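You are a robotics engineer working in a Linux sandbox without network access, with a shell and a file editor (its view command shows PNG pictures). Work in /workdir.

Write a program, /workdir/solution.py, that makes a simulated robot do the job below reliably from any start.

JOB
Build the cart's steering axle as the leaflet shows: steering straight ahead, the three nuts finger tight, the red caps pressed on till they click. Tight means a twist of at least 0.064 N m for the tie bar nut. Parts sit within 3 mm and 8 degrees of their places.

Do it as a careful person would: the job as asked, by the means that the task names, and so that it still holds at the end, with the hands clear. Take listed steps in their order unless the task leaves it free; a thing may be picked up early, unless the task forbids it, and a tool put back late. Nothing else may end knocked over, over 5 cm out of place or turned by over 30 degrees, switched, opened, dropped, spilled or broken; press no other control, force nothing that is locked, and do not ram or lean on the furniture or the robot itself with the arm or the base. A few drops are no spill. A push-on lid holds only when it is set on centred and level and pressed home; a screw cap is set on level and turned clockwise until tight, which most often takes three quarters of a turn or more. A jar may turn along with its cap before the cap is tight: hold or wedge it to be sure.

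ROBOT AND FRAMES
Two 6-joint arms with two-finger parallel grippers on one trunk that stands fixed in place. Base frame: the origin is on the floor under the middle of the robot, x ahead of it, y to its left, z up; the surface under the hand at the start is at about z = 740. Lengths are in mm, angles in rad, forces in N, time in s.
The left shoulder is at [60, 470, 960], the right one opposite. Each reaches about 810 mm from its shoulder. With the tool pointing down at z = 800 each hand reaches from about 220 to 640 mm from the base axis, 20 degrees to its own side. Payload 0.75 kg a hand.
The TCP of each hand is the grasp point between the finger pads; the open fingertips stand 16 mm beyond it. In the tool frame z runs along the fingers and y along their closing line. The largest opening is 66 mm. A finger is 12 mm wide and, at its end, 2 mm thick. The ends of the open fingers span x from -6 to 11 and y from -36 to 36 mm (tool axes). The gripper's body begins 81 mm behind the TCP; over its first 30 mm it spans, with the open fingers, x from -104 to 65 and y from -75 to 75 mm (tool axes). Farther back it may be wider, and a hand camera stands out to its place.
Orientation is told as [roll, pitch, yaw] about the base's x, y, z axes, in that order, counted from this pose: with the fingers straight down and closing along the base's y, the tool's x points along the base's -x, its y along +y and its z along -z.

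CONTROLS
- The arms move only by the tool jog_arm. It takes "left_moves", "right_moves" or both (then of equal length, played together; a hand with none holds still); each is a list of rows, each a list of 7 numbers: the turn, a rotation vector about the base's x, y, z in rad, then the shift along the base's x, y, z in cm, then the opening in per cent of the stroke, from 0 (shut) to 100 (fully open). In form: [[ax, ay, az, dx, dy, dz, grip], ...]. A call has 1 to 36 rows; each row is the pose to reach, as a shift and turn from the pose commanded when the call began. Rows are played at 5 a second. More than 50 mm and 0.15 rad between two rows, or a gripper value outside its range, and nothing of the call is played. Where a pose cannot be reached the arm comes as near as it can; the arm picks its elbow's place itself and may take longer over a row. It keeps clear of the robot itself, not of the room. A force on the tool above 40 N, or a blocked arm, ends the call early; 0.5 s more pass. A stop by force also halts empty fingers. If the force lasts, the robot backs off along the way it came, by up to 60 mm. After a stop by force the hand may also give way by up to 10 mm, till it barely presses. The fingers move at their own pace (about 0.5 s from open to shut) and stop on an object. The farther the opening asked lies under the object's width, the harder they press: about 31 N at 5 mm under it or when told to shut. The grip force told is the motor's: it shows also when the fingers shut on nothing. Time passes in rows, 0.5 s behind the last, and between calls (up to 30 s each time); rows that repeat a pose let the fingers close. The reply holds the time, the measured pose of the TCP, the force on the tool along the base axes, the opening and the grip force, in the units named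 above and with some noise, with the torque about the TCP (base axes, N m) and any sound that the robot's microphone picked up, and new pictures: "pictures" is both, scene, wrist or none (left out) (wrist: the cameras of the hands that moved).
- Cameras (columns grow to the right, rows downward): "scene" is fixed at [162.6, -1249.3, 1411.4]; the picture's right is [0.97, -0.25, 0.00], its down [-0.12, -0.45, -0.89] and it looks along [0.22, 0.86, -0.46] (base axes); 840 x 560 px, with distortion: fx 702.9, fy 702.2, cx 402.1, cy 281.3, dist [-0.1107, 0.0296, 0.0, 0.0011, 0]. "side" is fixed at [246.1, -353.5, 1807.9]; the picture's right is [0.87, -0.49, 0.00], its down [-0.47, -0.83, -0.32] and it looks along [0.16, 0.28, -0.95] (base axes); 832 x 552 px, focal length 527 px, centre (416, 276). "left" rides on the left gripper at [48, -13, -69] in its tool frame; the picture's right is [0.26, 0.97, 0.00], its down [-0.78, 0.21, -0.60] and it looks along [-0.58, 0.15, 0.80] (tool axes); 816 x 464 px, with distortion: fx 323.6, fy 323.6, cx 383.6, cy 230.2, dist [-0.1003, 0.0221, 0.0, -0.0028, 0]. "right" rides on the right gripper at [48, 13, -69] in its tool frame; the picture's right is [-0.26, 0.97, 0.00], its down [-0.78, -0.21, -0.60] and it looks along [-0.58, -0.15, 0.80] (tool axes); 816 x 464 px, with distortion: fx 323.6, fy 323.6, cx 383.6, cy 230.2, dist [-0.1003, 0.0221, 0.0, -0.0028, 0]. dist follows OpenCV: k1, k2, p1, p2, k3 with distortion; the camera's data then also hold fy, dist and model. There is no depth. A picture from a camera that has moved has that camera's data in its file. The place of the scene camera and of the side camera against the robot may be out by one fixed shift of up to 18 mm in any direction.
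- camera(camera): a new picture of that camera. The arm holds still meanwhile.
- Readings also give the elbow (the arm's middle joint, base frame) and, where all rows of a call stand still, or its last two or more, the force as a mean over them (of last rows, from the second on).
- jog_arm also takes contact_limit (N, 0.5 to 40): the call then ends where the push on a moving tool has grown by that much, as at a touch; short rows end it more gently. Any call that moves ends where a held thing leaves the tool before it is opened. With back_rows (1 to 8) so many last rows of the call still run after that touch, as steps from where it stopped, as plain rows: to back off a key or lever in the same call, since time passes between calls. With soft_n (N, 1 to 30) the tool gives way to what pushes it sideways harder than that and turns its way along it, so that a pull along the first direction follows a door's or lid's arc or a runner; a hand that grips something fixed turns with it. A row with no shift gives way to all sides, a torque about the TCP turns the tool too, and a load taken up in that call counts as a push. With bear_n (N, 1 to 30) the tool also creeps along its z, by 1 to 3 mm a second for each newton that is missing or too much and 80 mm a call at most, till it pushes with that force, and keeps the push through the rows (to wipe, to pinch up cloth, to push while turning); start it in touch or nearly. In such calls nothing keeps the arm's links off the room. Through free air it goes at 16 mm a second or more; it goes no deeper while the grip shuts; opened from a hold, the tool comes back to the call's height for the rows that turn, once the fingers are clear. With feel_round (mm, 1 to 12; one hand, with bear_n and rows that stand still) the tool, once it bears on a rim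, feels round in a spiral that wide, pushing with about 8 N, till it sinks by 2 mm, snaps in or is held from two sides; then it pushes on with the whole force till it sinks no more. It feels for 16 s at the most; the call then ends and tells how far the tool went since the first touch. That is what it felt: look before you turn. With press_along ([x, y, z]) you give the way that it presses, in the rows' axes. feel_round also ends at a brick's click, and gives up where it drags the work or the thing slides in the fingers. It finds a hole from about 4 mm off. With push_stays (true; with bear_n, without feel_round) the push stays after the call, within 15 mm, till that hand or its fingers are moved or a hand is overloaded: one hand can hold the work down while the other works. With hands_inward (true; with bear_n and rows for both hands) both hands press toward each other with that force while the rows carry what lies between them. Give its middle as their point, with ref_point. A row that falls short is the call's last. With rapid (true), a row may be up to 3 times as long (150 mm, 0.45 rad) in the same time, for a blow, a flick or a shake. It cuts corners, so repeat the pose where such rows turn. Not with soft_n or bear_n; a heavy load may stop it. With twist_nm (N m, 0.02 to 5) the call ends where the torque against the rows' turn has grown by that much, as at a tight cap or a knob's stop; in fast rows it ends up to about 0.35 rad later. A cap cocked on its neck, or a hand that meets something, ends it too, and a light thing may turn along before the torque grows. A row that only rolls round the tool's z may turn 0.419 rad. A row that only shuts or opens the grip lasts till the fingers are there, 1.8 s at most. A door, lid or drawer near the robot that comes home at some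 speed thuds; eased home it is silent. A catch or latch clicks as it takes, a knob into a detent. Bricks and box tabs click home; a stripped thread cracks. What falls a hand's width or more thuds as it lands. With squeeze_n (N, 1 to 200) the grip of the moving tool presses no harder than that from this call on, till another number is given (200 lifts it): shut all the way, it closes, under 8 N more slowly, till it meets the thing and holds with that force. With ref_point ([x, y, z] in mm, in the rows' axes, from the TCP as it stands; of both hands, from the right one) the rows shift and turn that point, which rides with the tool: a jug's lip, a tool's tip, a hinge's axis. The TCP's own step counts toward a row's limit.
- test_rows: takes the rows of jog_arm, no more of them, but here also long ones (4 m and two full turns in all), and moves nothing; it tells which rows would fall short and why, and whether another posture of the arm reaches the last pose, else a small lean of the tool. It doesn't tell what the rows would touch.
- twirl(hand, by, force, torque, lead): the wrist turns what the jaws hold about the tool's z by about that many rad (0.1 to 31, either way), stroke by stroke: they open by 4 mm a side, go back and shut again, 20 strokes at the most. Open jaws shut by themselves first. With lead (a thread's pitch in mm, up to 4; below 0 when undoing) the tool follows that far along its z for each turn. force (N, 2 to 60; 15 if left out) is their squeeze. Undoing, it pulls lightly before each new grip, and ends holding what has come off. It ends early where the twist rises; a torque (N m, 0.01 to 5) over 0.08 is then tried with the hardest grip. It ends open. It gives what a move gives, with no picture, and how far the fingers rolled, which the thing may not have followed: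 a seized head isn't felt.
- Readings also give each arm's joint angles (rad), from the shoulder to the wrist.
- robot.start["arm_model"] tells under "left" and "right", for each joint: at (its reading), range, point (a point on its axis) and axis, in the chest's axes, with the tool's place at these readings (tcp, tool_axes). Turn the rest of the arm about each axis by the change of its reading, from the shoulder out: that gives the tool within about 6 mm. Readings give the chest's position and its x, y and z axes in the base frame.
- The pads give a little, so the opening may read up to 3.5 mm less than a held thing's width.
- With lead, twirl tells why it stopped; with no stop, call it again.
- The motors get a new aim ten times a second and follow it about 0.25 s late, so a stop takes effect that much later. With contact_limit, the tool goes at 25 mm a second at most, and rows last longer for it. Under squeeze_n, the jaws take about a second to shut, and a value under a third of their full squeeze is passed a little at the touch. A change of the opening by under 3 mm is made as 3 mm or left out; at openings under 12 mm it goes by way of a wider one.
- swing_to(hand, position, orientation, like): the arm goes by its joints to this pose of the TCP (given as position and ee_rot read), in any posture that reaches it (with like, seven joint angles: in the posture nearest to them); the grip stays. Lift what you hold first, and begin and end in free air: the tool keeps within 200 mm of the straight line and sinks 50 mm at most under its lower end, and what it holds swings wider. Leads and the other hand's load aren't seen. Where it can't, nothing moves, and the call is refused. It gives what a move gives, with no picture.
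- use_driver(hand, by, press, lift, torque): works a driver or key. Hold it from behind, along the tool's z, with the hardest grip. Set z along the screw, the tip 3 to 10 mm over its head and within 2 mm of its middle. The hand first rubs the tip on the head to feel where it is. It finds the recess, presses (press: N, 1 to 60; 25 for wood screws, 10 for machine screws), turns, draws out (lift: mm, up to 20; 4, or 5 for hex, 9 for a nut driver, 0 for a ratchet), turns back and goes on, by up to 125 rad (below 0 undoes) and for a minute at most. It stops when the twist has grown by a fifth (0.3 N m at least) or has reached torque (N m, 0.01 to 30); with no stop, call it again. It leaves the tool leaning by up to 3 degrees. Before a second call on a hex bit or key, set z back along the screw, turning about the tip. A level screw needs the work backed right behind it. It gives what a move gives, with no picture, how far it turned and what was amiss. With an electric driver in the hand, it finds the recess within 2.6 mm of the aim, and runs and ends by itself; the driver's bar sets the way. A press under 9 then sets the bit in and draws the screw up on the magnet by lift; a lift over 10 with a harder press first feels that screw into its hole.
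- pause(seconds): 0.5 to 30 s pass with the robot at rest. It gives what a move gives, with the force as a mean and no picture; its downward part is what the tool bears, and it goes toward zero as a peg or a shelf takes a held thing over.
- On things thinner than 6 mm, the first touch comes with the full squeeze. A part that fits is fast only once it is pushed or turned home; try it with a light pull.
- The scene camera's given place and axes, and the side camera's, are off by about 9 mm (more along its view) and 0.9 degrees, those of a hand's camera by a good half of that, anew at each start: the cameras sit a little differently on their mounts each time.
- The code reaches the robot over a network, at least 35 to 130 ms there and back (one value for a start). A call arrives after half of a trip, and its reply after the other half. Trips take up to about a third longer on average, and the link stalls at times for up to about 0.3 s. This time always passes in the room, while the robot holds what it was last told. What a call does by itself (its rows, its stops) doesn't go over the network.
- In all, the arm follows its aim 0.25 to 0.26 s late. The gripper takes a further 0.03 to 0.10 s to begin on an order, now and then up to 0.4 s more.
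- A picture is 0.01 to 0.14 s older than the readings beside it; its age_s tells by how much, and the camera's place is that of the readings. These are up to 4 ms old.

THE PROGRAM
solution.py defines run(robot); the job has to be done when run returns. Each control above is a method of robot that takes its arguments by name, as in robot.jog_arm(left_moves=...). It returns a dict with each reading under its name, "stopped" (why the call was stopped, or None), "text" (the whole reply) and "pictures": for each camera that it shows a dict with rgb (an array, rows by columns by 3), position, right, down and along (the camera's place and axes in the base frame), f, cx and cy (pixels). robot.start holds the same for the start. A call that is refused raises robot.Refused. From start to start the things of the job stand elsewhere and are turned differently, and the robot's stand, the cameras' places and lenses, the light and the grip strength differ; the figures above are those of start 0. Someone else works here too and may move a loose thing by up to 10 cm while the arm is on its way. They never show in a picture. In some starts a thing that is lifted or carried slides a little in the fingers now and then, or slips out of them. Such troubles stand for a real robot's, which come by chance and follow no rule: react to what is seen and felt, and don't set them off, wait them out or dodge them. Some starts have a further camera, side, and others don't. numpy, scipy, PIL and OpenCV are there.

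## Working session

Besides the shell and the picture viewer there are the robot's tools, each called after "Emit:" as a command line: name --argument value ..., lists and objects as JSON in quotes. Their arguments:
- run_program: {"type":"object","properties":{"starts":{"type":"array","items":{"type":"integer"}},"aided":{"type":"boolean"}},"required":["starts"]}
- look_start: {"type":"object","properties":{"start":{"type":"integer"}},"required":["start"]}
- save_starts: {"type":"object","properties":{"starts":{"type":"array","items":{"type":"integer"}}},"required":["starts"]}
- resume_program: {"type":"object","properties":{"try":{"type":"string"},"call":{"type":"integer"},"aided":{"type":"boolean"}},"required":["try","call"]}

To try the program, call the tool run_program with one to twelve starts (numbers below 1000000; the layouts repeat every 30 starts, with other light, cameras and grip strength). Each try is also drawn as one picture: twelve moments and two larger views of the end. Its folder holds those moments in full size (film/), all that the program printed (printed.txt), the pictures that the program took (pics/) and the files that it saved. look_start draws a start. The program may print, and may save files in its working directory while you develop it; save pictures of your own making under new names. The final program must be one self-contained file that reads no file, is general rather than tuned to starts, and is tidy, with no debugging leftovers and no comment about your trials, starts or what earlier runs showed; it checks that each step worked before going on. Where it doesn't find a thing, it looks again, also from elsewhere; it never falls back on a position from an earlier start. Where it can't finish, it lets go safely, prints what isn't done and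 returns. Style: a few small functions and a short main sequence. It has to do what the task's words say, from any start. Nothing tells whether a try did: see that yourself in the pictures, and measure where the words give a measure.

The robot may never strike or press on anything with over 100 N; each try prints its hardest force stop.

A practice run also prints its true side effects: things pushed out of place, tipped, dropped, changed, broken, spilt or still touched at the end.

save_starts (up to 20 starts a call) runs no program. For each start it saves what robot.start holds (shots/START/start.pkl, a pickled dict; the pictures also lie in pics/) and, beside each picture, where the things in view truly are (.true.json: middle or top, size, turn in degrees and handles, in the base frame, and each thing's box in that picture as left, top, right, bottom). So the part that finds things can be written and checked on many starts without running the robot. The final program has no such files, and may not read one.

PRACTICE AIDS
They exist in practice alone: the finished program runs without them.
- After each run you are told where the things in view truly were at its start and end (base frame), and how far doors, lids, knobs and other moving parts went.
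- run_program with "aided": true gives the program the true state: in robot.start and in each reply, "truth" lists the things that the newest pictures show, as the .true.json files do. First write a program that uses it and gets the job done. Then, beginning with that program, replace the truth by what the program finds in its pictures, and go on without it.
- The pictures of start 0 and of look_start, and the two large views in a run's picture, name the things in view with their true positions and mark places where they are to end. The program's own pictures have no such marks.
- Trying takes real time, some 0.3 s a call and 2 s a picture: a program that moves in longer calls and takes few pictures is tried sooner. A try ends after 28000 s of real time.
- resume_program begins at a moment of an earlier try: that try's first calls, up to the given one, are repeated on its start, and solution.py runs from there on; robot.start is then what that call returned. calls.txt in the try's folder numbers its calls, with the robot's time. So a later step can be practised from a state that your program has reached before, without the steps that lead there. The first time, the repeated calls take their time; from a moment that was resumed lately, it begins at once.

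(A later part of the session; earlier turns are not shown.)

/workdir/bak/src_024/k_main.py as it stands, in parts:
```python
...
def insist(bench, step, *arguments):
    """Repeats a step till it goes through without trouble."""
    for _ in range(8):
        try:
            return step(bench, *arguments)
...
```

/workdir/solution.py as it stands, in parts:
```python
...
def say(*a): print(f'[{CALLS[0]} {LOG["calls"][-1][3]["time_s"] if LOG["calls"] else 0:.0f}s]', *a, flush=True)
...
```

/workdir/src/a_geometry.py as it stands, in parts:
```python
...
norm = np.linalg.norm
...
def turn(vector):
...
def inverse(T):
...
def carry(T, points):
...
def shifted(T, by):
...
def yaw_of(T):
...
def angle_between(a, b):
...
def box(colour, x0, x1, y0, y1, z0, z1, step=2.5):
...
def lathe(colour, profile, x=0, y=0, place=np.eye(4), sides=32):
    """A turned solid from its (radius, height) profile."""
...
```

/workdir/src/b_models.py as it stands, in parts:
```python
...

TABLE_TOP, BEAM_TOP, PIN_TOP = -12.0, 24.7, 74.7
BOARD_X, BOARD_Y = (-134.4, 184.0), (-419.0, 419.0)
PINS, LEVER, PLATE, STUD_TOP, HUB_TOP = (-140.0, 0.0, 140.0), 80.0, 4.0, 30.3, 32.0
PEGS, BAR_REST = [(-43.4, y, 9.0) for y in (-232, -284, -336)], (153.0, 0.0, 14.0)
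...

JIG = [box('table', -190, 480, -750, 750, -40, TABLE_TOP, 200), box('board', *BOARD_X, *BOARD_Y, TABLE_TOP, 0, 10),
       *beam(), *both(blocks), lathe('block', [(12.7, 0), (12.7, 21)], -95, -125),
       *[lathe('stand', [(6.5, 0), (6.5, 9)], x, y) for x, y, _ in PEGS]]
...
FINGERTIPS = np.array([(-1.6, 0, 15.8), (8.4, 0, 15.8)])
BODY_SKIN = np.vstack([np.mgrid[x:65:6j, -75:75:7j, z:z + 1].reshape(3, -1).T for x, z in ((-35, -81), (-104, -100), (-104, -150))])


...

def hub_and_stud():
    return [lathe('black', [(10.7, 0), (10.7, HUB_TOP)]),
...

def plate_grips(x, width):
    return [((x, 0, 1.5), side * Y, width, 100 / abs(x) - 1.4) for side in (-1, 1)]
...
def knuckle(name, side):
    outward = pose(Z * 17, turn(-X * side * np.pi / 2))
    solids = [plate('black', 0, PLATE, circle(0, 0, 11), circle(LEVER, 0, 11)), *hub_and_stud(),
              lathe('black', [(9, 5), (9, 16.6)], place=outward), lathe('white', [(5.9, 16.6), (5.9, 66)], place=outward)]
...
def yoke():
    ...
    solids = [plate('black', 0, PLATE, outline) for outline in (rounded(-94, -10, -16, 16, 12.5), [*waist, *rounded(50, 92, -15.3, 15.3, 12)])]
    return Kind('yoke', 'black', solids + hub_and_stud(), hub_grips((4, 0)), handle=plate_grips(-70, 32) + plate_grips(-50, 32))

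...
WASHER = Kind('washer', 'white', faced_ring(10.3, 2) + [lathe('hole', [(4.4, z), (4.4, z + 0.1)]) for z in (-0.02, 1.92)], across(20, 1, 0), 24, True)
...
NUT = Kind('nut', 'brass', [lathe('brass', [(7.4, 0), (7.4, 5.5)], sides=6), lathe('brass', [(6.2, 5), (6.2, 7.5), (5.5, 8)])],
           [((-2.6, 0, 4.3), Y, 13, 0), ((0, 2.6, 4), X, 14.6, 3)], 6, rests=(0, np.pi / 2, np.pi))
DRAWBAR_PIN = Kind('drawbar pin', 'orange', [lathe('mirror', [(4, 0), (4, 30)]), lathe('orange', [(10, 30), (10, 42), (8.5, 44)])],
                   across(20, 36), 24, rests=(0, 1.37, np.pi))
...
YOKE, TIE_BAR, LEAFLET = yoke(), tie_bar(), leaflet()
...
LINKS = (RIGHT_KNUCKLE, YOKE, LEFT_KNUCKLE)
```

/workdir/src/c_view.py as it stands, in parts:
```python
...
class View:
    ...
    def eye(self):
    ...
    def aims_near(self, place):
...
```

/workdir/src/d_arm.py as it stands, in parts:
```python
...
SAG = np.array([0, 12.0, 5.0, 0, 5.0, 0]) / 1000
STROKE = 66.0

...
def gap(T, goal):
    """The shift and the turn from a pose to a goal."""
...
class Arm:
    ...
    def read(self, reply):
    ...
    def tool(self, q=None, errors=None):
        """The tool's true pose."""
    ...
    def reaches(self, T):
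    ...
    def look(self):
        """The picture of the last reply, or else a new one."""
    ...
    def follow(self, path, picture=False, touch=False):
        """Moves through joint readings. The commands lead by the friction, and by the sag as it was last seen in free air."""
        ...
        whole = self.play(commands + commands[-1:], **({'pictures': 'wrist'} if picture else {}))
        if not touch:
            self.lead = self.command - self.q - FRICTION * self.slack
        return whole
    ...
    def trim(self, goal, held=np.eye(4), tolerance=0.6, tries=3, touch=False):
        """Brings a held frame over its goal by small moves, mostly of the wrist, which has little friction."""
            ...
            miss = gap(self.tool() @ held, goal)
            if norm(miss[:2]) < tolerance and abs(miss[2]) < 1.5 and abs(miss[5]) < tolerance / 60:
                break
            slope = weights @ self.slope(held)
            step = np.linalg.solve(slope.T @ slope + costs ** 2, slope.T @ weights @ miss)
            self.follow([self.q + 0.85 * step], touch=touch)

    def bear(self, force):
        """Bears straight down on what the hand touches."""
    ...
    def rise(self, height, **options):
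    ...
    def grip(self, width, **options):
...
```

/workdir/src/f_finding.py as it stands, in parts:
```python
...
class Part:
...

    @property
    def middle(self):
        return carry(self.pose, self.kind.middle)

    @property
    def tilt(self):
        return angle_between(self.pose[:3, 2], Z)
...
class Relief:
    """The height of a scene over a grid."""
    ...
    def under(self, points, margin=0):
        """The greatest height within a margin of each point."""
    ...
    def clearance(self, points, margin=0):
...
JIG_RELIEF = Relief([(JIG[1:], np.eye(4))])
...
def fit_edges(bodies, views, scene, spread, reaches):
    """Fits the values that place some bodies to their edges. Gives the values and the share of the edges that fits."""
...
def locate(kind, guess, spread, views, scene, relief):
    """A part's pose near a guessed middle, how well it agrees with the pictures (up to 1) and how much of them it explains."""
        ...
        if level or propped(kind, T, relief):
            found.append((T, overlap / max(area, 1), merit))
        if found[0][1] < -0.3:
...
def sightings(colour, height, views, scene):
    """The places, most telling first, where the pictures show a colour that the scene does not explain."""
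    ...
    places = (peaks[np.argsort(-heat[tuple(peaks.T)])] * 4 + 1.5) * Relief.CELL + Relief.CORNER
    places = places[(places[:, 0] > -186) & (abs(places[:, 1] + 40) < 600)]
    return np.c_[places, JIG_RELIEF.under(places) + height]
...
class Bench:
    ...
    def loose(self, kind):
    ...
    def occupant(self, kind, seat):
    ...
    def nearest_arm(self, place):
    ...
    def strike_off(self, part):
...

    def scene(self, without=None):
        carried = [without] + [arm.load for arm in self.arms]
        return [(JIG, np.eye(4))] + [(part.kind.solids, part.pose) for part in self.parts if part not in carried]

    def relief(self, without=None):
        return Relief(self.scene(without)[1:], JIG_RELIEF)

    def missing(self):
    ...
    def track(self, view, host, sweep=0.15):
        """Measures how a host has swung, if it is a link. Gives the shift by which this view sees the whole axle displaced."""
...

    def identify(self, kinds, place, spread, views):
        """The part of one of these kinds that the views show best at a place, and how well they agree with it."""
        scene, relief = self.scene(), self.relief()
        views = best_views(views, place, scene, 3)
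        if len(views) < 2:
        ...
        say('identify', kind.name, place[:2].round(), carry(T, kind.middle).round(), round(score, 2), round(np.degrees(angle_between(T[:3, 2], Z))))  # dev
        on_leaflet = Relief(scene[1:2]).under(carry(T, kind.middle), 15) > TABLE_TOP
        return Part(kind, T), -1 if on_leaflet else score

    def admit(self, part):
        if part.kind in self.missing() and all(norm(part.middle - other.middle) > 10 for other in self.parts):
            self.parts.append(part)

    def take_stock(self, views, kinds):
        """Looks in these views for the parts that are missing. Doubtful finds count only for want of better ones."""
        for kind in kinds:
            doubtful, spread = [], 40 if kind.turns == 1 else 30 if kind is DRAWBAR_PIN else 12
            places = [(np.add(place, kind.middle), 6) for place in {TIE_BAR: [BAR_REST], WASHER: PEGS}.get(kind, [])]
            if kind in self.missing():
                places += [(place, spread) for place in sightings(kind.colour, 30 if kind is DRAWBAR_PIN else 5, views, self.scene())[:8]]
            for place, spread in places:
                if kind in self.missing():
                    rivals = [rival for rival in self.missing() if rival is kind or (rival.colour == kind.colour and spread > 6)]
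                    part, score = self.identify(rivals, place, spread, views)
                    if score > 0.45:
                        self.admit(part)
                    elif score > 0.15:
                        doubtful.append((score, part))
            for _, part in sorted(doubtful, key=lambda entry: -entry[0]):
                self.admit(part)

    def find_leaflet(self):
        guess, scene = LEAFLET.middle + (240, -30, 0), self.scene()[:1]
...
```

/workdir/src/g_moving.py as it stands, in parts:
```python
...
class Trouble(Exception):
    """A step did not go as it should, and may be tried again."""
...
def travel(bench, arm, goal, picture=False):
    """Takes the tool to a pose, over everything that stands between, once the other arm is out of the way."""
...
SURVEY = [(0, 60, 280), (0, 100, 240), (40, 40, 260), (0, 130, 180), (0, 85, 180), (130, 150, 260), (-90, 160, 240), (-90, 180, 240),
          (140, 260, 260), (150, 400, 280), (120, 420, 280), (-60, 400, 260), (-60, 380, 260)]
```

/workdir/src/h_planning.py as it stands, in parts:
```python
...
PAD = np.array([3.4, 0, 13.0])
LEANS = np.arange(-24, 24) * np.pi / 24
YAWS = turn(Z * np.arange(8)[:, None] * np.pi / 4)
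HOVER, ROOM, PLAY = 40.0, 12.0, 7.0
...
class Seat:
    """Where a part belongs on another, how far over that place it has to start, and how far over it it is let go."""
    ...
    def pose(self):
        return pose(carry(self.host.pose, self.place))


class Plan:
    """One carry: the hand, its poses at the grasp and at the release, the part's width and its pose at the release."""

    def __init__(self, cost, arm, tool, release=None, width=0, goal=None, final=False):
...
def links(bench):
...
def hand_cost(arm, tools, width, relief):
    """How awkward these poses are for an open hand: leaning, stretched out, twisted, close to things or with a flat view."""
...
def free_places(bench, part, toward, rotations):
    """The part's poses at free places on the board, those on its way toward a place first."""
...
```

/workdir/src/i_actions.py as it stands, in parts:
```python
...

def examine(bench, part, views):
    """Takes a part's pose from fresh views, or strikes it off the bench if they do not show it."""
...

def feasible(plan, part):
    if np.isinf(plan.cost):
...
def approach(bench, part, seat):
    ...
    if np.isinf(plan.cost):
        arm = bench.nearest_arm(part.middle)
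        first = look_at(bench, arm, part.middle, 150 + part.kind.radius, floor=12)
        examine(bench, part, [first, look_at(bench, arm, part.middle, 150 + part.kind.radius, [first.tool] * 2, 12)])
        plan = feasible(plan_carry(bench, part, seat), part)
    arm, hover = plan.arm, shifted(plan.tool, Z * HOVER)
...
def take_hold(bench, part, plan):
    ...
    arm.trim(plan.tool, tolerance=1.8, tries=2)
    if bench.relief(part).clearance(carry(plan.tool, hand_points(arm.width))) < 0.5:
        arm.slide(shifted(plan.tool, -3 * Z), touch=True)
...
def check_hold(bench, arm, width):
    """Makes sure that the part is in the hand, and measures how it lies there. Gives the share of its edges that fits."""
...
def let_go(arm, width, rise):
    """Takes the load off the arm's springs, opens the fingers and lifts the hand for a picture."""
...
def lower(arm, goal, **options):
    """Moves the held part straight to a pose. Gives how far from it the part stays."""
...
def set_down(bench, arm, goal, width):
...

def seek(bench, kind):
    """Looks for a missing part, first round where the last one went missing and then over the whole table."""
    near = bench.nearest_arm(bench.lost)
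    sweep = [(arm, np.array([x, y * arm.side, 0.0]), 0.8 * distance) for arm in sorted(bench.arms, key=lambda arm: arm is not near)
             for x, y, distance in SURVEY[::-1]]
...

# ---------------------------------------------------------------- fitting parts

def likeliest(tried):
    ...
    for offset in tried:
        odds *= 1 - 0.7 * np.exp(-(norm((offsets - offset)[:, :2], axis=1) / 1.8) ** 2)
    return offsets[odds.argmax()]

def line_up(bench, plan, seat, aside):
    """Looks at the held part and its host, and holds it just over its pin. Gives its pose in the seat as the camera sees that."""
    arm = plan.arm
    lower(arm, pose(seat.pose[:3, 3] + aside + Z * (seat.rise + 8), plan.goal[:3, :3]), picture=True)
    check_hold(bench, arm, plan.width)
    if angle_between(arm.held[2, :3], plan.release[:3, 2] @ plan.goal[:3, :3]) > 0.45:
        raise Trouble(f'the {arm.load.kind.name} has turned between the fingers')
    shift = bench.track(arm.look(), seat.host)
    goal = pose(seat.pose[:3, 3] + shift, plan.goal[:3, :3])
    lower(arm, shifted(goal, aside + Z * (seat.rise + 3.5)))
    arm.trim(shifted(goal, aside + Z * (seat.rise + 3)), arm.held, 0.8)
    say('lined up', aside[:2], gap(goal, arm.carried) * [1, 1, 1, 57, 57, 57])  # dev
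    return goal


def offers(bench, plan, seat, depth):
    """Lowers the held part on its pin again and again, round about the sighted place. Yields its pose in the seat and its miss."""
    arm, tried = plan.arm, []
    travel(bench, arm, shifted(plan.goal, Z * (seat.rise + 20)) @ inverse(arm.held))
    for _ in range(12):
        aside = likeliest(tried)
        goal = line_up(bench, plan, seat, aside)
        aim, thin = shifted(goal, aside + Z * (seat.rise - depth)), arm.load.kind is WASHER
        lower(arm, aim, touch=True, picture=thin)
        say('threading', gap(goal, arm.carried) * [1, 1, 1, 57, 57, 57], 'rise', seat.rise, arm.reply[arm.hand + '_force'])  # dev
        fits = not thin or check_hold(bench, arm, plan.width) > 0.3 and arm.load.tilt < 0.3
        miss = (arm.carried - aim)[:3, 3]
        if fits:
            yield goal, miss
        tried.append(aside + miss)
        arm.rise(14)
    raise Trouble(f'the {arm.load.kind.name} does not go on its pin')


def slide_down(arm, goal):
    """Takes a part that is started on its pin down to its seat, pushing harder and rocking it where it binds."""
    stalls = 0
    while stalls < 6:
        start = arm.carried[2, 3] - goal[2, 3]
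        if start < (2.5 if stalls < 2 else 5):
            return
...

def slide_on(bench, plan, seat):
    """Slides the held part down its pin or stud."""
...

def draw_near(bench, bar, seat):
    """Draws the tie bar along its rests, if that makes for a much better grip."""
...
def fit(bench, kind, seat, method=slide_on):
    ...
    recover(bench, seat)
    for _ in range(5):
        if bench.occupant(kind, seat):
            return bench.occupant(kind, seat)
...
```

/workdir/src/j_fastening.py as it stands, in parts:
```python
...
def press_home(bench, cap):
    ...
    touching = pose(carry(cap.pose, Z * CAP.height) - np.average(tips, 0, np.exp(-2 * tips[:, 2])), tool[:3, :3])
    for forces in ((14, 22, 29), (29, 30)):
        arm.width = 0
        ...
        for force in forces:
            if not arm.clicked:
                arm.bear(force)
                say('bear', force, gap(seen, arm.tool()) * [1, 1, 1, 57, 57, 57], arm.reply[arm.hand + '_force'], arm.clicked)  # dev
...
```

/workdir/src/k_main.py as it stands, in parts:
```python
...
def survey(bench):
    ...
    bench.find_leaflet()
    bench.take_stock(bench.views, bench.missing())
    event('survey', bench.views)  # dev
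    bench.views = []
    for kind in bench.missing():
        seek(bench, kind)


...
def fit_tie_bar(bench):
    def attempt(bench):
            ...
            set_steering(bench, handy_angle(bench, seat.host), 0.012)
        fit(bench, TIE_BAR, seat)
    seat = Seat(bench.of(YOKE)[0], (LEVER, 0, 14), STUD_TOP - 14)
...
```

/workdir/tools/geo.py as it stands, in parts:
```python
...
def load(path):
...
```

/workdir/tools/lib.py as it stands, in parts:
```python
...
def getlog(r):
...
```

View /workdir/v/a.png

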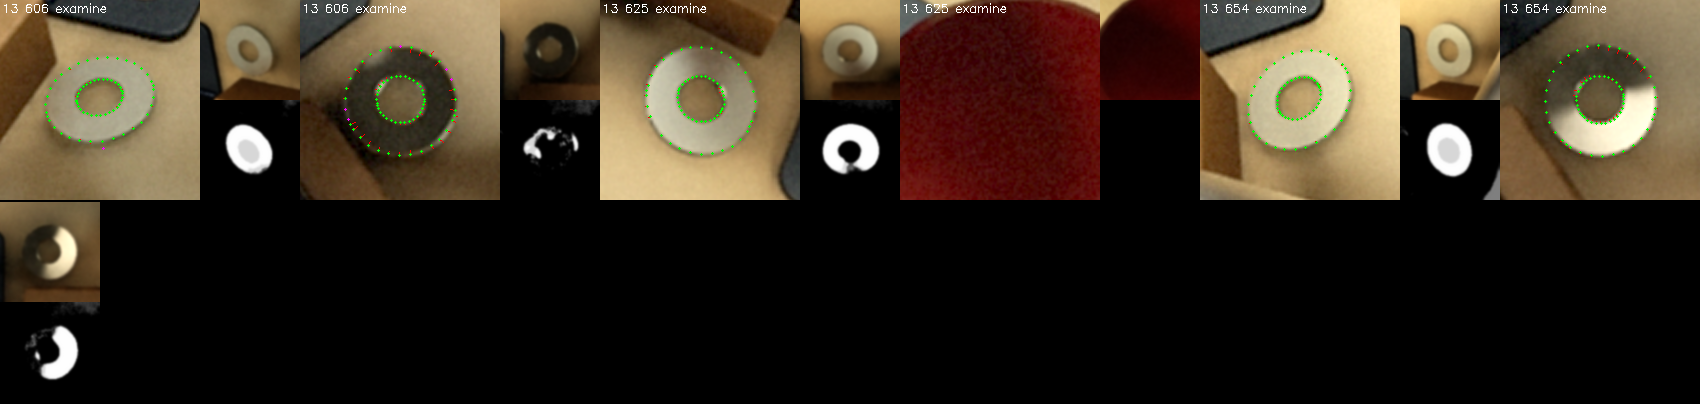

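```bash
cd /workdir && cat > /tmp/e4.py <<'E'
exec(open('/workdir/tools/lib.py').read())
r='026_start13';L=getlog(r);b=getstate(r,649);arm=b.arms[1]
for n,name,k,o in L['calls']:
    if n in(630,633):
        arm.read(o);T=arm.tool();print(n,carry(T,PAD),o['left_force'],o['left_torque'])
        for p in b.parts:
            if p.seat and norm(p.middle-T[:3,3])<150:
                q=carry(inverse(T)@p.pose,p.kind.skin);i=q[:,2].argmin();print(p.kind.name,q[i],q.min(0),q.max(0))
E
python3 /tmp/e4.py; grep -n "trim(" src/*.py | cut -c1-150
```

```text
630 [-36.26 116.94   6.14] [-5.0, 5.4, 5.1] [0.0, 0.06, -0.03]
tie bar [-86.19  87.01 -31.61] [-102.93 -210.28  -31.61] [-20.16  87.01 -27.21]
left knuckle [-29.75  22.85 -45.56] [-101.57    4.02  -45.56] [ 15.8   85.18 -13.53]
yoke [  -0.67 -114.2   -45.38] [ -75.37 -197.77  -45.38] [ 61.25 -47.91 -13.29]
red cap [  -1.49 -115.8   -59.38] [ -18.88 -132.95  -59.38] [   3.06 -111.05  -45.34]
spacer [-64.03 -69.21 -27.39] [-68.51 -69.59 -27.39] [-53.42 -54.33 -17.39]
spacer [-82.92  73.14 -27.59] [-98.34  66.49 -27.59] [-82.92  81.86 -17.57]
washer [-61.61 -66.43 -33.42] [-71.13 -72.33 -33.42] [-50.74 -51.9  -31.38]
thrust collar [-36.69  27.21 -13.46] [-49.1    2.78 -13.46] [-24.65  27.24  -5.62]
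thrust collar [   0.19 -112.79  -13.28] [ -19.93 -134.13  -13.28] [   4.38 -109.76   -5.44]
red cap [-32.31  22.61 -59.56] [-47.9    3.95 -59.56] [-25.92  25.94 -45.53]
633 [-35.64 115.85   5.75] [-6.5, 6.6, 14.8] [-0.27, 0.04, -0.16]
tie bar [-85.95  87.8  -32.52] [-102.67 -209.42  -32.52] [-19.62  87.83 -26.11]
left knuckle [-37.13  26.34 -46.1 ] [-101.29    4.96  -46.1 ] [ 16.08  86.09 -13.92]
yoke [  -7.87 -110.59  -44.99] [ -74.95 -196.73  -44.99] [ 61.8  -46.98 -12.36]
red cap [  -9.1  -112.54  -58.97] [ -18.44 -132.25  -58.97] [   3.5  -110.28  -44.81]
spacer [-63.61 -68.36 -27.24] [-68.09 -68.73 -27.24] [-53.01 -53.45 -17.25]
spacer [-82.65  73.96 -28.41] [-98.06  67.31 -28.41] [-82.65  82.74 -18.34]
washer [-62.   -57.14 -33.31] [-70.73 -71.52 -33.31] [-50.34 -51.08 -31.26]
thrust collar [-36.36  28.18 -14.01] [-48.76   3.76 -14.01] [-24.3   28.26  -6.  ]
thrust collar [  -9.38 -108.91  -12.9 ] [ -19.44 -133.07  -12.9 ] [   4.87 -108.71   -4.9 ]
red cap [-32.02  23.27 -60.08] [-47.6    4.63 -60.08] [-25.61  26.67 -45.91]
src/d_arm.py:189:    def trim(self, goal, held=np.eye(4), tolerance=0.6, tries=3, touch=False):
src/i_actions.py:49:    arm.trim(plan.tool, tolerance=1.8, tries=2)
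src/i_actions.py:183:    arm.trim(shifted(goal, aside + Z * (seat.rise + 3)), arm.held, 0.8)
src/i_actions.py:282:        plan.arm.trim(plan.release, tolerance=12)
src/j_fastening.py:21:        arm.trim(shifted(seen, Z * 4), tolerance=1.5)
src/j_fastening.py:75:    arm.trim(goal, pose(NUT_POINT), 1.5, 6)
```

```bash
cd /workdir && cat > /tmp/p1.py <<'E'
exec(open('/workdir/tools/sub.py').read())
# models
sub('b',"""BODY_SKIN = np.vstack([np.mgrid[x:65:6j, -75:75:7j, z:z + 1].reshape(3, -1).T for x, z in ((-35, -81), (-104, -100), (-104, -150))])""",
"""BODY_SKIN = np.vstack([np.mgrid[x:65:6j, -75:75:7j, z:z + 1].reshape(3, -1).T for x, z in ((-35, -81), (-104, -100), (-104, -150))]
                      + [np.mgrid[42:58:2j, -22:22:4j, -68:-67].reshape(3, -1).T])""")
cut('b',"def hub_and_stud():","def plate_grips","""HUB = lathe('black', [(10.7, 0), (10.7, HUB_TOP)])
STUD = lathe('brass', [(4, PLATE), (4, STUD_TOP - 1.4), (2.6, STUD_TOP)], LEVER)


""")
sub('b',"*hub_and_stud(),","HUB, STUD,")
sub('b',"solids + hub_and_stud()","solids + [HUB, STUD]")
sub('b',"[((-2.6, 0, 4.3), Y, 13, 0), ((0, 2.6, 4), X, 14.6, 3)]","[((-2.6, 0, 4.3), Y, 13, 0), ((0, 0, 2.6), Y, 13, 1), ((0, 2.6, 4), X, 14.6, 3)]")
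# arm
sub('d',"""    @property
    def carried(self):""","""    @property
    def touches(self):
        return abs(self.push) > 4.5

    @property
    def carried(self):""")
sub('d',"        if not touch:\n","        if not touch and not self.touches:\n")
sub('d',"tolerance=0.6, tries=3, touch=False):","tolerance=0.6, tries=3):")
sub('d',"""abs(miss[5]) < tolerance / 60:
                break""","""abs(miss[5]) < tolerance / 60 or self.push > 4.5 and miss[2] < 0:
                break""")
sub('d',"self.follow([self.q + 0.85 * step], touch=touch)","self.follow([self.q + 0.85 * step])")
# finding
sub('f',"found.append((T, overlap / max(area, 1), merit))","found.append((T, max(overlap / max(area, 1), 2 * share - 1 if kind is WASHER else -1), merit))")
sub('f',"""    def scene(self, without=None):
        carried = [without] + [arm.load for arm in self.arms]
        return [(JIG, np.eye(4))] + [(part.kind.solids, part.pose) for part in self.parts if part not in carried]

    def relief(self, without=None):
        return Relief(self.scene(without)[1:], JIG_RELIEF)
""","""    def scene(self, *without):
        left_out = [*without] + [arm.load for arm in self.arms]
        return [(JIG, np.eye(4))] + [(part.kind.solids, part.pose) for part in self.parts if part not in left_out]

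    def relief(self, *without):
        return Relief(self.scene(*without)[1:], JIG_RELIEF)

    def ground(self, *without):
        \"\"\"The relief on which loose parts lie, under the axle as well as beside it.\"\"\"
        return self.relief(*without, *[part for part in self.parts if part.seat])
""")
sub('f',"""    def identify(self""","""    def sight(self, view, seat):
        \"\"\"A seat's place as a view shows it: by the whole axle, and then by the seat's own stud if it has one.\"\"\"
        shift = self.track(view, seat.host)
        if seat.on_stud:
            scene = [(JIG, pose(shift))] + [([solid for solid in part.kind.solids if solid is not STUD], shifted(part.pose, shift * bool(part.seat)))
                                            for part in self.parts]
            own, share = fit_edges(lambda by: [([STUD], shifted(seat.host.pose, shift + by))], [view], scene, [1.2, 1.2, 0.3], (7, 4, 2.5))
            say('stud', own, round(share, 2))  # dev
            event('stud', seat.host.kind, shifted(seat.host.pose, shift + own), [view], self.parts, self.parts.index(seat.host))  # dev
            shift = shift + own
        return seat.pose[:3, 3] + shift

    def identify(self""")
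sub('f',"scene, relief = self.scene(), self.relief()\n        views = best_views","scene, relief = self.scene(), self.ground()\n        views = best_views")
sub('f',"""        on_leaflet = Relief(scene[1:2]).under(carry(T, kind.middle), 15) > TABLE_TOP
        return Part(kind, T), -1 if on_leaflet else score""","""        part = Part(kind, T)
        return part, -1 if part.middle[0] < TABLE_EDGE + 5 or Relief(scene[1:2]).under(part.middle, 15) > TABLE_TOP else score""")
sub('f',"(places[:, 0] > -186)","(places[:, 0] > TABLE_EDGE + 4)")
sub('b',"TABLE_TOP, BEAM_TOP, PIN_TOP = -12.0, 24.7, 74.7","TABLE_EDGE, TABLE_TOP, BEAM_TOP, PIN_TOP = -190.0, -12.0, 24.7, 74.7")
sub('b',"box('table', -190,","box('table', TABLE_EDGE,")
cut('f',"    def admit(self, part):","    def find_leaflet","""    def admit(self, part):
        new = part.kind in self.missing() and all(norm(part.middle - other.middle) > 10 for other in self.parts)
        self.parts += [part] * new
        return new

    def find(self, kind, views):
        \"\"\"Looks in these views for the missing parts of a kind and admits those that are plain. Gives the doubtful ones, the best first.\"\"\"
        doubtful, spread = [], 40 if kind.turns == 1 else 30 if kind is DRAWBAR_PIN else 12
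        places = [(np.add(place, kind.middle), 6) for place in {TIE_BAR: [BAR_REST], WASHER: PEGS}.get(kind, [])]
        if kind in self.missing():
            places += [(place, spread) for place in sightings(kind.colour, 30 if kind is DRAWBAR_PIN else 5, views, self.scene())[:8]]
        for place, spread in places:
            if kind in self.missing():
                rivals = [rival for rival in self.missing() if rival is kind or (rival.colour == kind.colour and spread > 6)]
                part, score = self.identify(rivals, place, spread, views)
                if score > 0.45:
                    self.admit(part)
                elif score > 0.1:
                    doubtful.append((score, part))
        return [part for _, part in sorted(doubtful, key=lambda entry: -entry[0])]

""")
# planning
sub('h',"""        return pose(carry(self.host.pose, self.place))
""","""        return pose(carry(self.host.pose, self.place))

    @property
    def on_stud(self):
        return self.host.kind in LINKS and self.place[0] == LEVER
""")
# actions
cut('i',"def examine(bench","def feasible","""def examine(bench, part, views, least=0.0):
    \"\"\"Takes a part's pose from fresh views, or strikes it off the bench if they do not show it.\"\"\"
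    relief = bench.relief(part) if part.middle[2] > BEAM_TOP + 5 else bench.ground(part)
    T, score, _ = locate(part.kind, part.middle, 6 + part.kind.radius / 6, views, bench.scene(part), relief)
    say('examine', part.kind.name, round(score, 2), carry(T, part.kind.middle), 'moved', carry(T, part.kind.middle) - part.middle, 'tilt', round(np.degrees(angle_between(T[:3, 2], Z))))  # dev
    event('examine', part.kind, T, views, bench.parts, bench.parts.index(part))  # dev
    if score < (least if part.kind.turns > 1 else 0.3):
        bench.strike_off(part)
        raise Trouble(f'the {part.kind.name} is not where it was seen')
    part.pose = T


def look_closely(bench, part, least=0.0):
    arm, distance = bench.nearest_arm(part.middle), 150 + part.kind.radius
    first = look_at(bench, arm, part.middle, distance, floor=12)
    examine(bench, part, [first, look_at(bench, arm, part.middle, distance, [first.tool] * 2, 12)], least)


""")
sub('i',"""        arm = bench.nearest_arm(part.middle)
        first = look_at(bench, arm, part.middle, 150 + part.kind.radius, floor=12)
        examine(bench, part, [first, look_at(bench, arm, part.middle, 150 + part.kind.radius, [first.tool] * 2, 12)])
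""","        look_closely(bench, part)\n")
sub('i',"    if bench.relief(part).clearance(carry(plan.tool","    if not arm.touches and bench.relief(part).clearance(carry(plan.tool")
cut('i',"def seek(bench","# ---------------------------------------------------------------- fitting parts",'''def take_stock(bench, kind, views, checked):
    """Looks for parts in these views, and then closely at the doubtful ones whose places have not been checked."""
    for part in bench.find(kind, views):
        if all(norm(part.middle - place) > 20 for place in checked) and bench.admit(part):
            checked.append(part.middle)
            with contextlib.suppress(Trouble):
                look_closely(bench, part, 0.2)


def seek(bench, kind):
    """Looks for a missing part, first round where the last one went missing and then over the whole table."""
    near = bench.nearest_arm(bench.lost)
    sweep = [(arm, np.array([x, y * arm.side, 0.0]), 0.8 * distance) for arm in sorted(bench.arms, key=lambda arm: arm is not near)
             for x, y, distance in SURVEY[::-1]]
    views, checked = [], []
    for arm, place, distance in [(near, bench.lost, distance) for distance in (220, 220, 260, 150)] + sweep:
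        with contextlib.suppress(Trouble):
            views.append(look_at(bench, arm, place, distance, [view.tool for view in views if view.aims_near(place)], 25))
        if len(views) % 2 == 0:
            take_stock(bench, kind, views[-6:], checked)
        if kind not in bench.missing():
            return
    if not bench.loose(kind):
        raise Trouble(f'no {kind.name} is to be found')


def lift_clear(arm):
    """Lifts what a hand holds over the pins by short steps, and eases the grip if it is jammed."""
    for _ in range(10):
        low = arm.tool()[2, 3]
        arm.rise(12 if arm.opening > EMPTY else 40, touch=True)
        if arm.tool()[2, 3] < low + 3:
            arm.grip(0, squeeze_n=3)
        elif arm.carried[2, 3] > PIN_TOP + 8:
            break
    arm.grip(0, squeeze_n=200, pictures='wrist')


def recover(bench, seat=None):
    """After trouble: lays down what a hand still holds, and strikes off what it has lost, unless that is in its seat."""
    for arm in bench.arms:
        part = arm.load
        if part is not None:
            part.pose = arm.carried
            lift_clear(arm)
            if arm.opening > EMPTY:
                lay_aside(bench, arm)
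                continue
            arm.load = None
            if seat and norm((part.pose - seat.pose)[:2, 3]) < 15:
                check_seat(bench, arm, part, seat)
            else:
                bench.strike_off(part)


def lay_aside(bench, arm):
    """Sets the held part down on a free place. A washer is let go at a slant, so that it cannot stay on its edge."""
    part = arm.load
    rotation = arm.tool()[:3, :3] @ turn((X + Y) * 0.28 * (part.kind is WASHER)) @ arm.held[:3, :3]
    poses = pose([BAR_REST]) if part.kind is TIE_BAR else free_places(bench, part, part.middle, YAWS @ rotation)[:200]
    tools = shifted(poses, Z * 8) @ inverse(arm.held)
    costs = hand_cost(arm, tools, arm.opening + PLAY, bench.relief()).clip(0, 100)
    costs += 1000 * ~(arm.reaches(shifted(tools, -8 * Z)) & arm.reaches(shifted(tools, Z * HOVER)))
    set_down(bench, arm, poses[costs.argmin()], max(arm.opening, 20))


''')
sub('d',"STROKE = 66.0","STROKE, EMPTY = 66.0, 0.8")
sub('i',"odds *= 1 - 0.7 * np.exp","odds *= 1 - 0.6 * np.exp")
cut('i',"def line_up(bench","def slide_down",'''def line_up(bench, plan, seat, aside):
    """Looks at the held part and its host, and holds it just over its pin. Gives its pose in the seat as the camera sees that."""
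    arm = plan.arm
    lower(arm, pose(seat.pose[:3, 3] + aside + Z * (seat.rise + (28 if seat.on_stud else 8)), plan.goal[:3, :3]), picture=True)
    check_hold(bench, arm, plan.width)
    if angle_between(arm.held[2, :3], plan.release[:3, 2] @ plan.goal[:3, :3]) > 0.45:
        raise Trouble(f'the {arm.load.kind.name} has turned between the fingers')
    goal = pose(bench.sight(arm.look(), seat), plan.goal[:3, :3])
    for height in (9, 3.5) if seat.on_stud else (3.5,):
        lower(arm, shifted(goal, aside + Z * (seat.rise + height)))
    arm.trim(shifted(goal, aside + Z * (seat.rise + 3)), arm.held, 0.8)
    say('lined up', aside[:2], gap(goal, arm.carried) * [1, 1, 1, 57, 57, 57])  # dev
    return goal


def offers(bench, plan, seat, depth):
    """Lowers the held part on its pin again and again, round about the sighted place. Yields its pose in the seat and its miss."""
    arm, tried = plan.arm, []
    travel(bench, arm, shifted(plan.goal, Z * (seat.rise + (40 if seat.on_stud else 20))) @ inverse(arm.held))
    for _ in range(6):
        aside = likeliest(tried)
        goal = line_up(bench, plan, seat, aside)
        tried.append((arm.carried - goal)[:3, 3])
        aim, thin = shifted(goal, aside + Z * (seat.rise - depth)), arm.load.kind is WASHER
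        lower(arm, aim, touch=True, picture=thin)
        say('threading', gap(goal, arm.carried) * [1, 1, 1, 57, 57, 57], 'rise', seat.rise, arm.reply[arm.hand + '_force'])  # dev
        fits = not thin or check_hold(bench, arm, plan.width) > 0.3 and arm.load.tilt < 0.3
        miss = (arm.carried - aim)[:3, 3]
        if fits:
            yield goal, miss
        tried.append(aside + miss)
        arm.rise(14)
    raise Trouble(f'the {arm.load.kind.name} does not go on its pin')


def started(bench, plan, seat):
    """Offers the held part till it goes some way down its pin. Gives its pose in the seat."""
    return next(goal for goal, miss in offers(bench, plan, seat, 8) if miss[2] < 3.8 and norm(miss[:2]) < 4)


''')
cut('i',"def slide_on(bench","def draw_near",'''def leave_in_seat(bench, plan, seat, goal):
    arm, part = plan.arm, plan.arm.load
    slide_down(arm, shifted(goal, Z * seat.drop))
    let_go(arm, plan.width, max(seat.rise + 10, HOVER))
    check_seat(bench, arm, part, seat)


def slide_on(bench, plan, seat):
    """Slides the held part down its pin or stud."""
    leave_in_seat(bench, plan, seat, started(bench, plan, seat))


def slide_bar_on(bench, plan, seat):
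    """Lowers the tie bar on the studs. While an end stays on top of its stud, the bar draws the other links to and fro."""
    angle = np.mean([yaw_of(link.pose) for link in links(bench)])
    goal = started(bench, plan, Seat(bench.beam, seat.host.pose[:3, 3] + turn(Z * angle) @ seat.place, seat.rise))
    for swing in (0, 0.05, -0.05, 0.09, -0.09, 0.125, -0.125):
        there = shifted(goal, (turn(Z * (angle + swing)) - turn(Z * angle)) @ X * LEVER)
        if swing:
            lower(plan.arm, shifted(there, Z * 11.5), touch=True)
        miss = lower(plan.arm, shifted(there, Z * 2), touch=True)
        say('bar', swing, gap(there, plan.arm.carried) * [1, 1, 1, 57, 57, 57], plan.arm.reply[plan.arm.hand + '_force'])  # dev
        if miss[2] < 3:
            return leave_in_seat(bench, plan, seat, there)
    raise Trouble('the tie bar does not go on all three studs')


''')
sub('i',"""    for _ in range(5):
        if bench.occupant(kind, seat):""","""    for _ in range(8):
        if bench.occupant(kind, seat):""")
sub('j',"""            if not arm.clicked:
                arm.bear(force)""","""            if not arm.clicked and norm(gap(arm.tool(), seen)[:3]) < 9:
                arm.bear(force)""")
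sub('j',"for forces in ((14, 22, 29), (29, 30)):","for forces in ((14, 22, 29), (20, 29, 30)):")
sub('k',"range(8)","range(12)")
sub('k',"""    bench.take_stock(bench.views, bench.missing())
""","""    for kind in bench.missing():
        take_stock(bench, kind, bench.views, [])
""")
sub('k',"""        seek(bench, kind)


def fit_collars""","""        insist(bench, seek, kind)


def fit_collars""")
sub('k',"fit(bench, TIE_BAR, seat)","fit(bench, TIE_BAR, seat, slide_bar_on)")
E
python3 /tmp/p1.py && grep -h "bear " runs/026_*/printed.txt | awk '{print $3,$4,$5,$6,$7,$8,$NF}' | tr '\n' ';' | cut -c1-3000
```

```text
bear 14 [ 0.66 1.76 0.19 True;bear 14 [ 2.24 3.46 1.19 True;bear 14 [-0.12 1.05 0.43 0.4 True;bear 14 [-0.2 -0.75 1.24 -0.11 True;bear 14 [ -9.79 16.08 -13.85 False;bear 22 [-16.29 30.93 -53.81 3.7 False;bear 29 [-15.9 31.33 -54.1 3.77 False;bear 29 [ 0.97 2.69 1.58 True;bear 14 [ 1.61 -1.46 2.36 False;bear 22 [ 1.6 -1.46 1.77 True;bear 14 [ 0.24 -0.13 1.58 True;bear 14 [ 2.81 -1.55 1.85 True;bear 14 [ 1.03 -1.42 1.49 False;bear 22 [ 1.32 -1.33 0.8 True;bear 14 [ 0.02 -1.09 0.17 True;bear 14 [-0.39 -0.5 0.68 -0.11 True;bear 14 [ 0.42 -0.43 1.94 False;bear 22 [ 0.89 -0.76 0.93 True;bear 14 [ 0.18 1.21 1.2 True;bear 14 [ 2.55 1.57 1.89 False;bear 22 [ 3.55 2.64 0.98 True;bear 14 [-0.29 -0.12 2.45 -0.15 False;bear 22 [ 0.21 -0.03 1.18 True;bear 14 [ 0.68 -0.48 0.91 False;bear 22 [ 0.79 -0.79 -0.19 True;bear 14 [ 2.33 2.87 -0.17 True;bear 14 [ 0.98 0.22 1.45 True;bear 14 [-0.86 0.04 1.64 -0.08 True;bear 14 [ 0.12 0.47 1.88 False;bear 22 [ 0.31 0.27 0.88 True;bear 14 [ 0.27 -0.03 0.11 True;bear 14 [ 3.27 4.21 0.51 True;bear 14 [-0.43 0.38 1.09 -0.09 True;bear 14 [ 1.6 1.96 8.05 False;bear 22 [ 4.35 4.76 1.89 True;bear 14 [ 3.06 3.99 2.85 False;bear 22 [ 3.06 4.09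 2.17 True;bear 14 [ 0.34 -0.33 0.93 True;bear 14 [ 0.08 -1.01 1. True;bear 14 [ 0.01 0.65 3.48 False;bear 22 [ 1.06 1.38 2.43 True;bear 14 [ 5.39 -4.61 1.17 True;
```

```bash
cd /workdir && cat > /tmp/p2.py <<'E'
exec(open('/workdir/tools/sub.py').read())
sub('j',"""            if not arm.clicked and norm(gap(arm.tool(), seen)[:3]) < 9:
""","""            off = gap(seen, arm.tool())
            if not arm.clicked and norm(off[:2]) < 9 and off[2] > -4:
""")
E
python3 /tmp/p2.py; grep -n "take_stock\|hub_and_stud" -r src tools/*.py | cut -c1-140; cat /tmp/rk4.py; cat tools/plan.py | head -50
```

```text
src/i_actions.py:124:def take_stock(bench, kind, views, checked):
src/i_actions.py:143:            take_stock(bench, kind, views[-6:], checked)
src/k_main.py:23:        take_stock(bench, kind, bench.views, [])
tools/stock.py:1:"""stock.py RUN...: redo take_stock on logged survey views; saves v/stock_N.pkl; compares with the truth"""
tools/stock.py:7:    t=time.time();b.take_stock(V,b.missing());open(f'v/stock_{s}.pkl','wb').write(dumps(b))
def fixup(b):
    b.rank = 1
    for a in b.arms:
        a.lead = -SAG; a.anchor()
"""plan.py STATE...: plays the whole job on the planner alone"""
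exec(open('/workdir/tools/lib.py').read())
out=[]
def approach(bench,part,seat): return feasible(plan_carry(bench,part,seat),part)
def pick_up(bench,part,plan):
    plan.arm.load,plan.arm.held=part,inverse(plan.tool)@part.pose;out.append('%s:%s%.1f(%d/%d)%s'%(part.kind.name.split()[-1][:4],plan.arm.hand[0],plan.cost,np.degrees(angle_between(plan.tool[:3,2],-Z)),np.degrees(angle_between(plan.release[:3,2],-Z)),'' if plan.final else '~'))
def set_down(bench,arm,goal,width):
    p=arm.load;ax=goal[:3,2];R=righting(ax)@goal[:3,:3] if ax[2]>.6 else righting(np.r_[0,0,1.])@turn(unit(np.cross(ax,ax*(1,1,0))+1e-9)*angle_between(ax,ax*(1,1,0)))@goal[:3,:3]
    p.pose=squared(p.kind,rested(p.kind,posed(p.kind,carry(goal,p.kind.middle),R),bench.relief()));arm.load=None
def put(bench,plan,seat):
    p=plan.arm.load;p.pose,p.seat=plan.goal,seat;plan.arm.load=None
def stands_at(bench,link,angle,tol):
    if abs(yaw_of(link.pose)-angle)<tol: return True
    for _ in range(3):
        plan,held,aim=plan_swing(bench,link,angle);feasible(plan,link);out.append('steer-%s:%s%.1f>%d'%(held.kind.name[0],plan.arm.hand[0],plan.cost,np.degrees(aim)))
        bench.swing(held,aim)
        if abs(aim-angle)<.2: break
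    for l in links(bench) if bench.tied else []: l.pose=pose(l.pose[:3,3],turn(Z*angle))
    bench.swing(link,angle);return False
_fit=fit
def fit(bench,kind,seat,method=None): return _fit(bench,kind,seat,put)
def press_home(bench,cap): pass
def tighten(bench,nut,angle):
    p=plan_touch(bench,carry(nut.seat.host.pose,(LEVER,0,NUT_HOME)));out.append('turn:%.2f'%p.cost)
def take_hold(bench,part,plan): out.append('haul:%.1f'%plan.cost)
def let_go(*a): pass
def look_at(*a,**k): pass
def examine(*a): pass
def seek(bench,kind): raise Stuck('missing '+kind.name)
Arm.slide=Arm.trim=lambda *a,**k:None
mark=lambda *a:None
say=lambda *a:out.append(' '.join(map(str,a)))
_print=print
for f in sys.argv[1:]:
    b=loads(open(f,'rb').read());out.clear();t=time.time();print=lambda s:out.append('!!'+s[17:])
    for step,words in STEPS[1:]:
        try: step(b)
        except Stuck as e: out.append('STUCK '+str(e));break
    _print(f,'%.0fs'%(time.time()-t),' '.join(out),'\n',flush=True)
```

```bash
cd /workdir && python3 tools/build.py 2400 /tmp/rk4.py v/s0/state_0034.pkl; timeout 300 python3 tools/dry.py 2>&1 | tail -25 | cut -c1-170
```

```text
resume at 34
[827 0s] steer -1.1 [0.7, -0.2, -0.4] 13
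[831 0s] track yoke 0.03 [-0.14 -0.19  0.02] -8.5
[832 0s] track right knuckle 0.05 [ 0.64 -0.87 -0.04] -8.9
[834 0s] track left knuckle 0.03 [ 0.49 -0.6   0.04] -10.6
[839 0s] at grasp [-0.12  0.18  0.    0.05  0.03 -0.04]
[840 0s] gripped [-0.12  0.18  0.    0.05  0.03 -0.04] 13 of 22.0
[841 0s] track right knuckle 0.04 [ 0.12 -0.18  0.1 ] 7.5
[841 0s] steer -1.1 [0.7, -0.2, -0.4] 13
[845 0s] track yoke 0.03 [-0.26 -0.15  0.08] -8.1
[846 0s] track right knuckle 0.04 [ 0.57 -0.42  0.11] -9.4
[848 0s] track left knuckle 0.03 [ 0.49 -0.6   0.04] -10.6
[853 0s] at grasp [ 0.01 -0.02 -0.   -0.01 -0.    0.  ]
[854 0s] gripped [ 0.01 -0.02 -0.   -0.01 -0.    0.  ] 13 of 22.0
[855 0s] track right knuckle 0.04 [ 0.22 -0.07  0.01] 7.4
[855 0s] steer -1.1 [0.7, -0.2, -0.4] 13
[859 0s] track yoke 0.02 [-0.34 -0.11  0.08] -4.3
[860 0s] track right knuckle 0.05 [ 0.51 -0.42  0.07] -9.3
[862 0s] track left knuckle 0.03 [ 0.49 -0.6   0.04] -10.6
[867 0s] at grasp [-0.05  0.07  0.    0.02  0.01 -0.01]
[868 0s] gripped [-0.05  0.07  0.    0.02  0.01 -0.01] 13 of 22.0
[869 0s] track right knuckle 0.04 [ 0.18 -0.13  0.06] 7.5
[869 0s] steer -1.1 [0.7, -0.2, -0.4] 13
Stopped, as the steering does not stay where it is set. Not done: steering straight ahead.
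[874 0s] MARK end
real s 105 cpu s 147
```

```bash
cd /workdir && rm -f /tmp/held.pkl && rm -rf bak/src_027 && cp -r src bak/src_027 && python3 tools/build.py 6000 && python3 -c "
import ast;ast.parse(open('solution.py').read())" && wc solution.py
```

```text
resume at 0
  2228  14484 112004 solution.py
```

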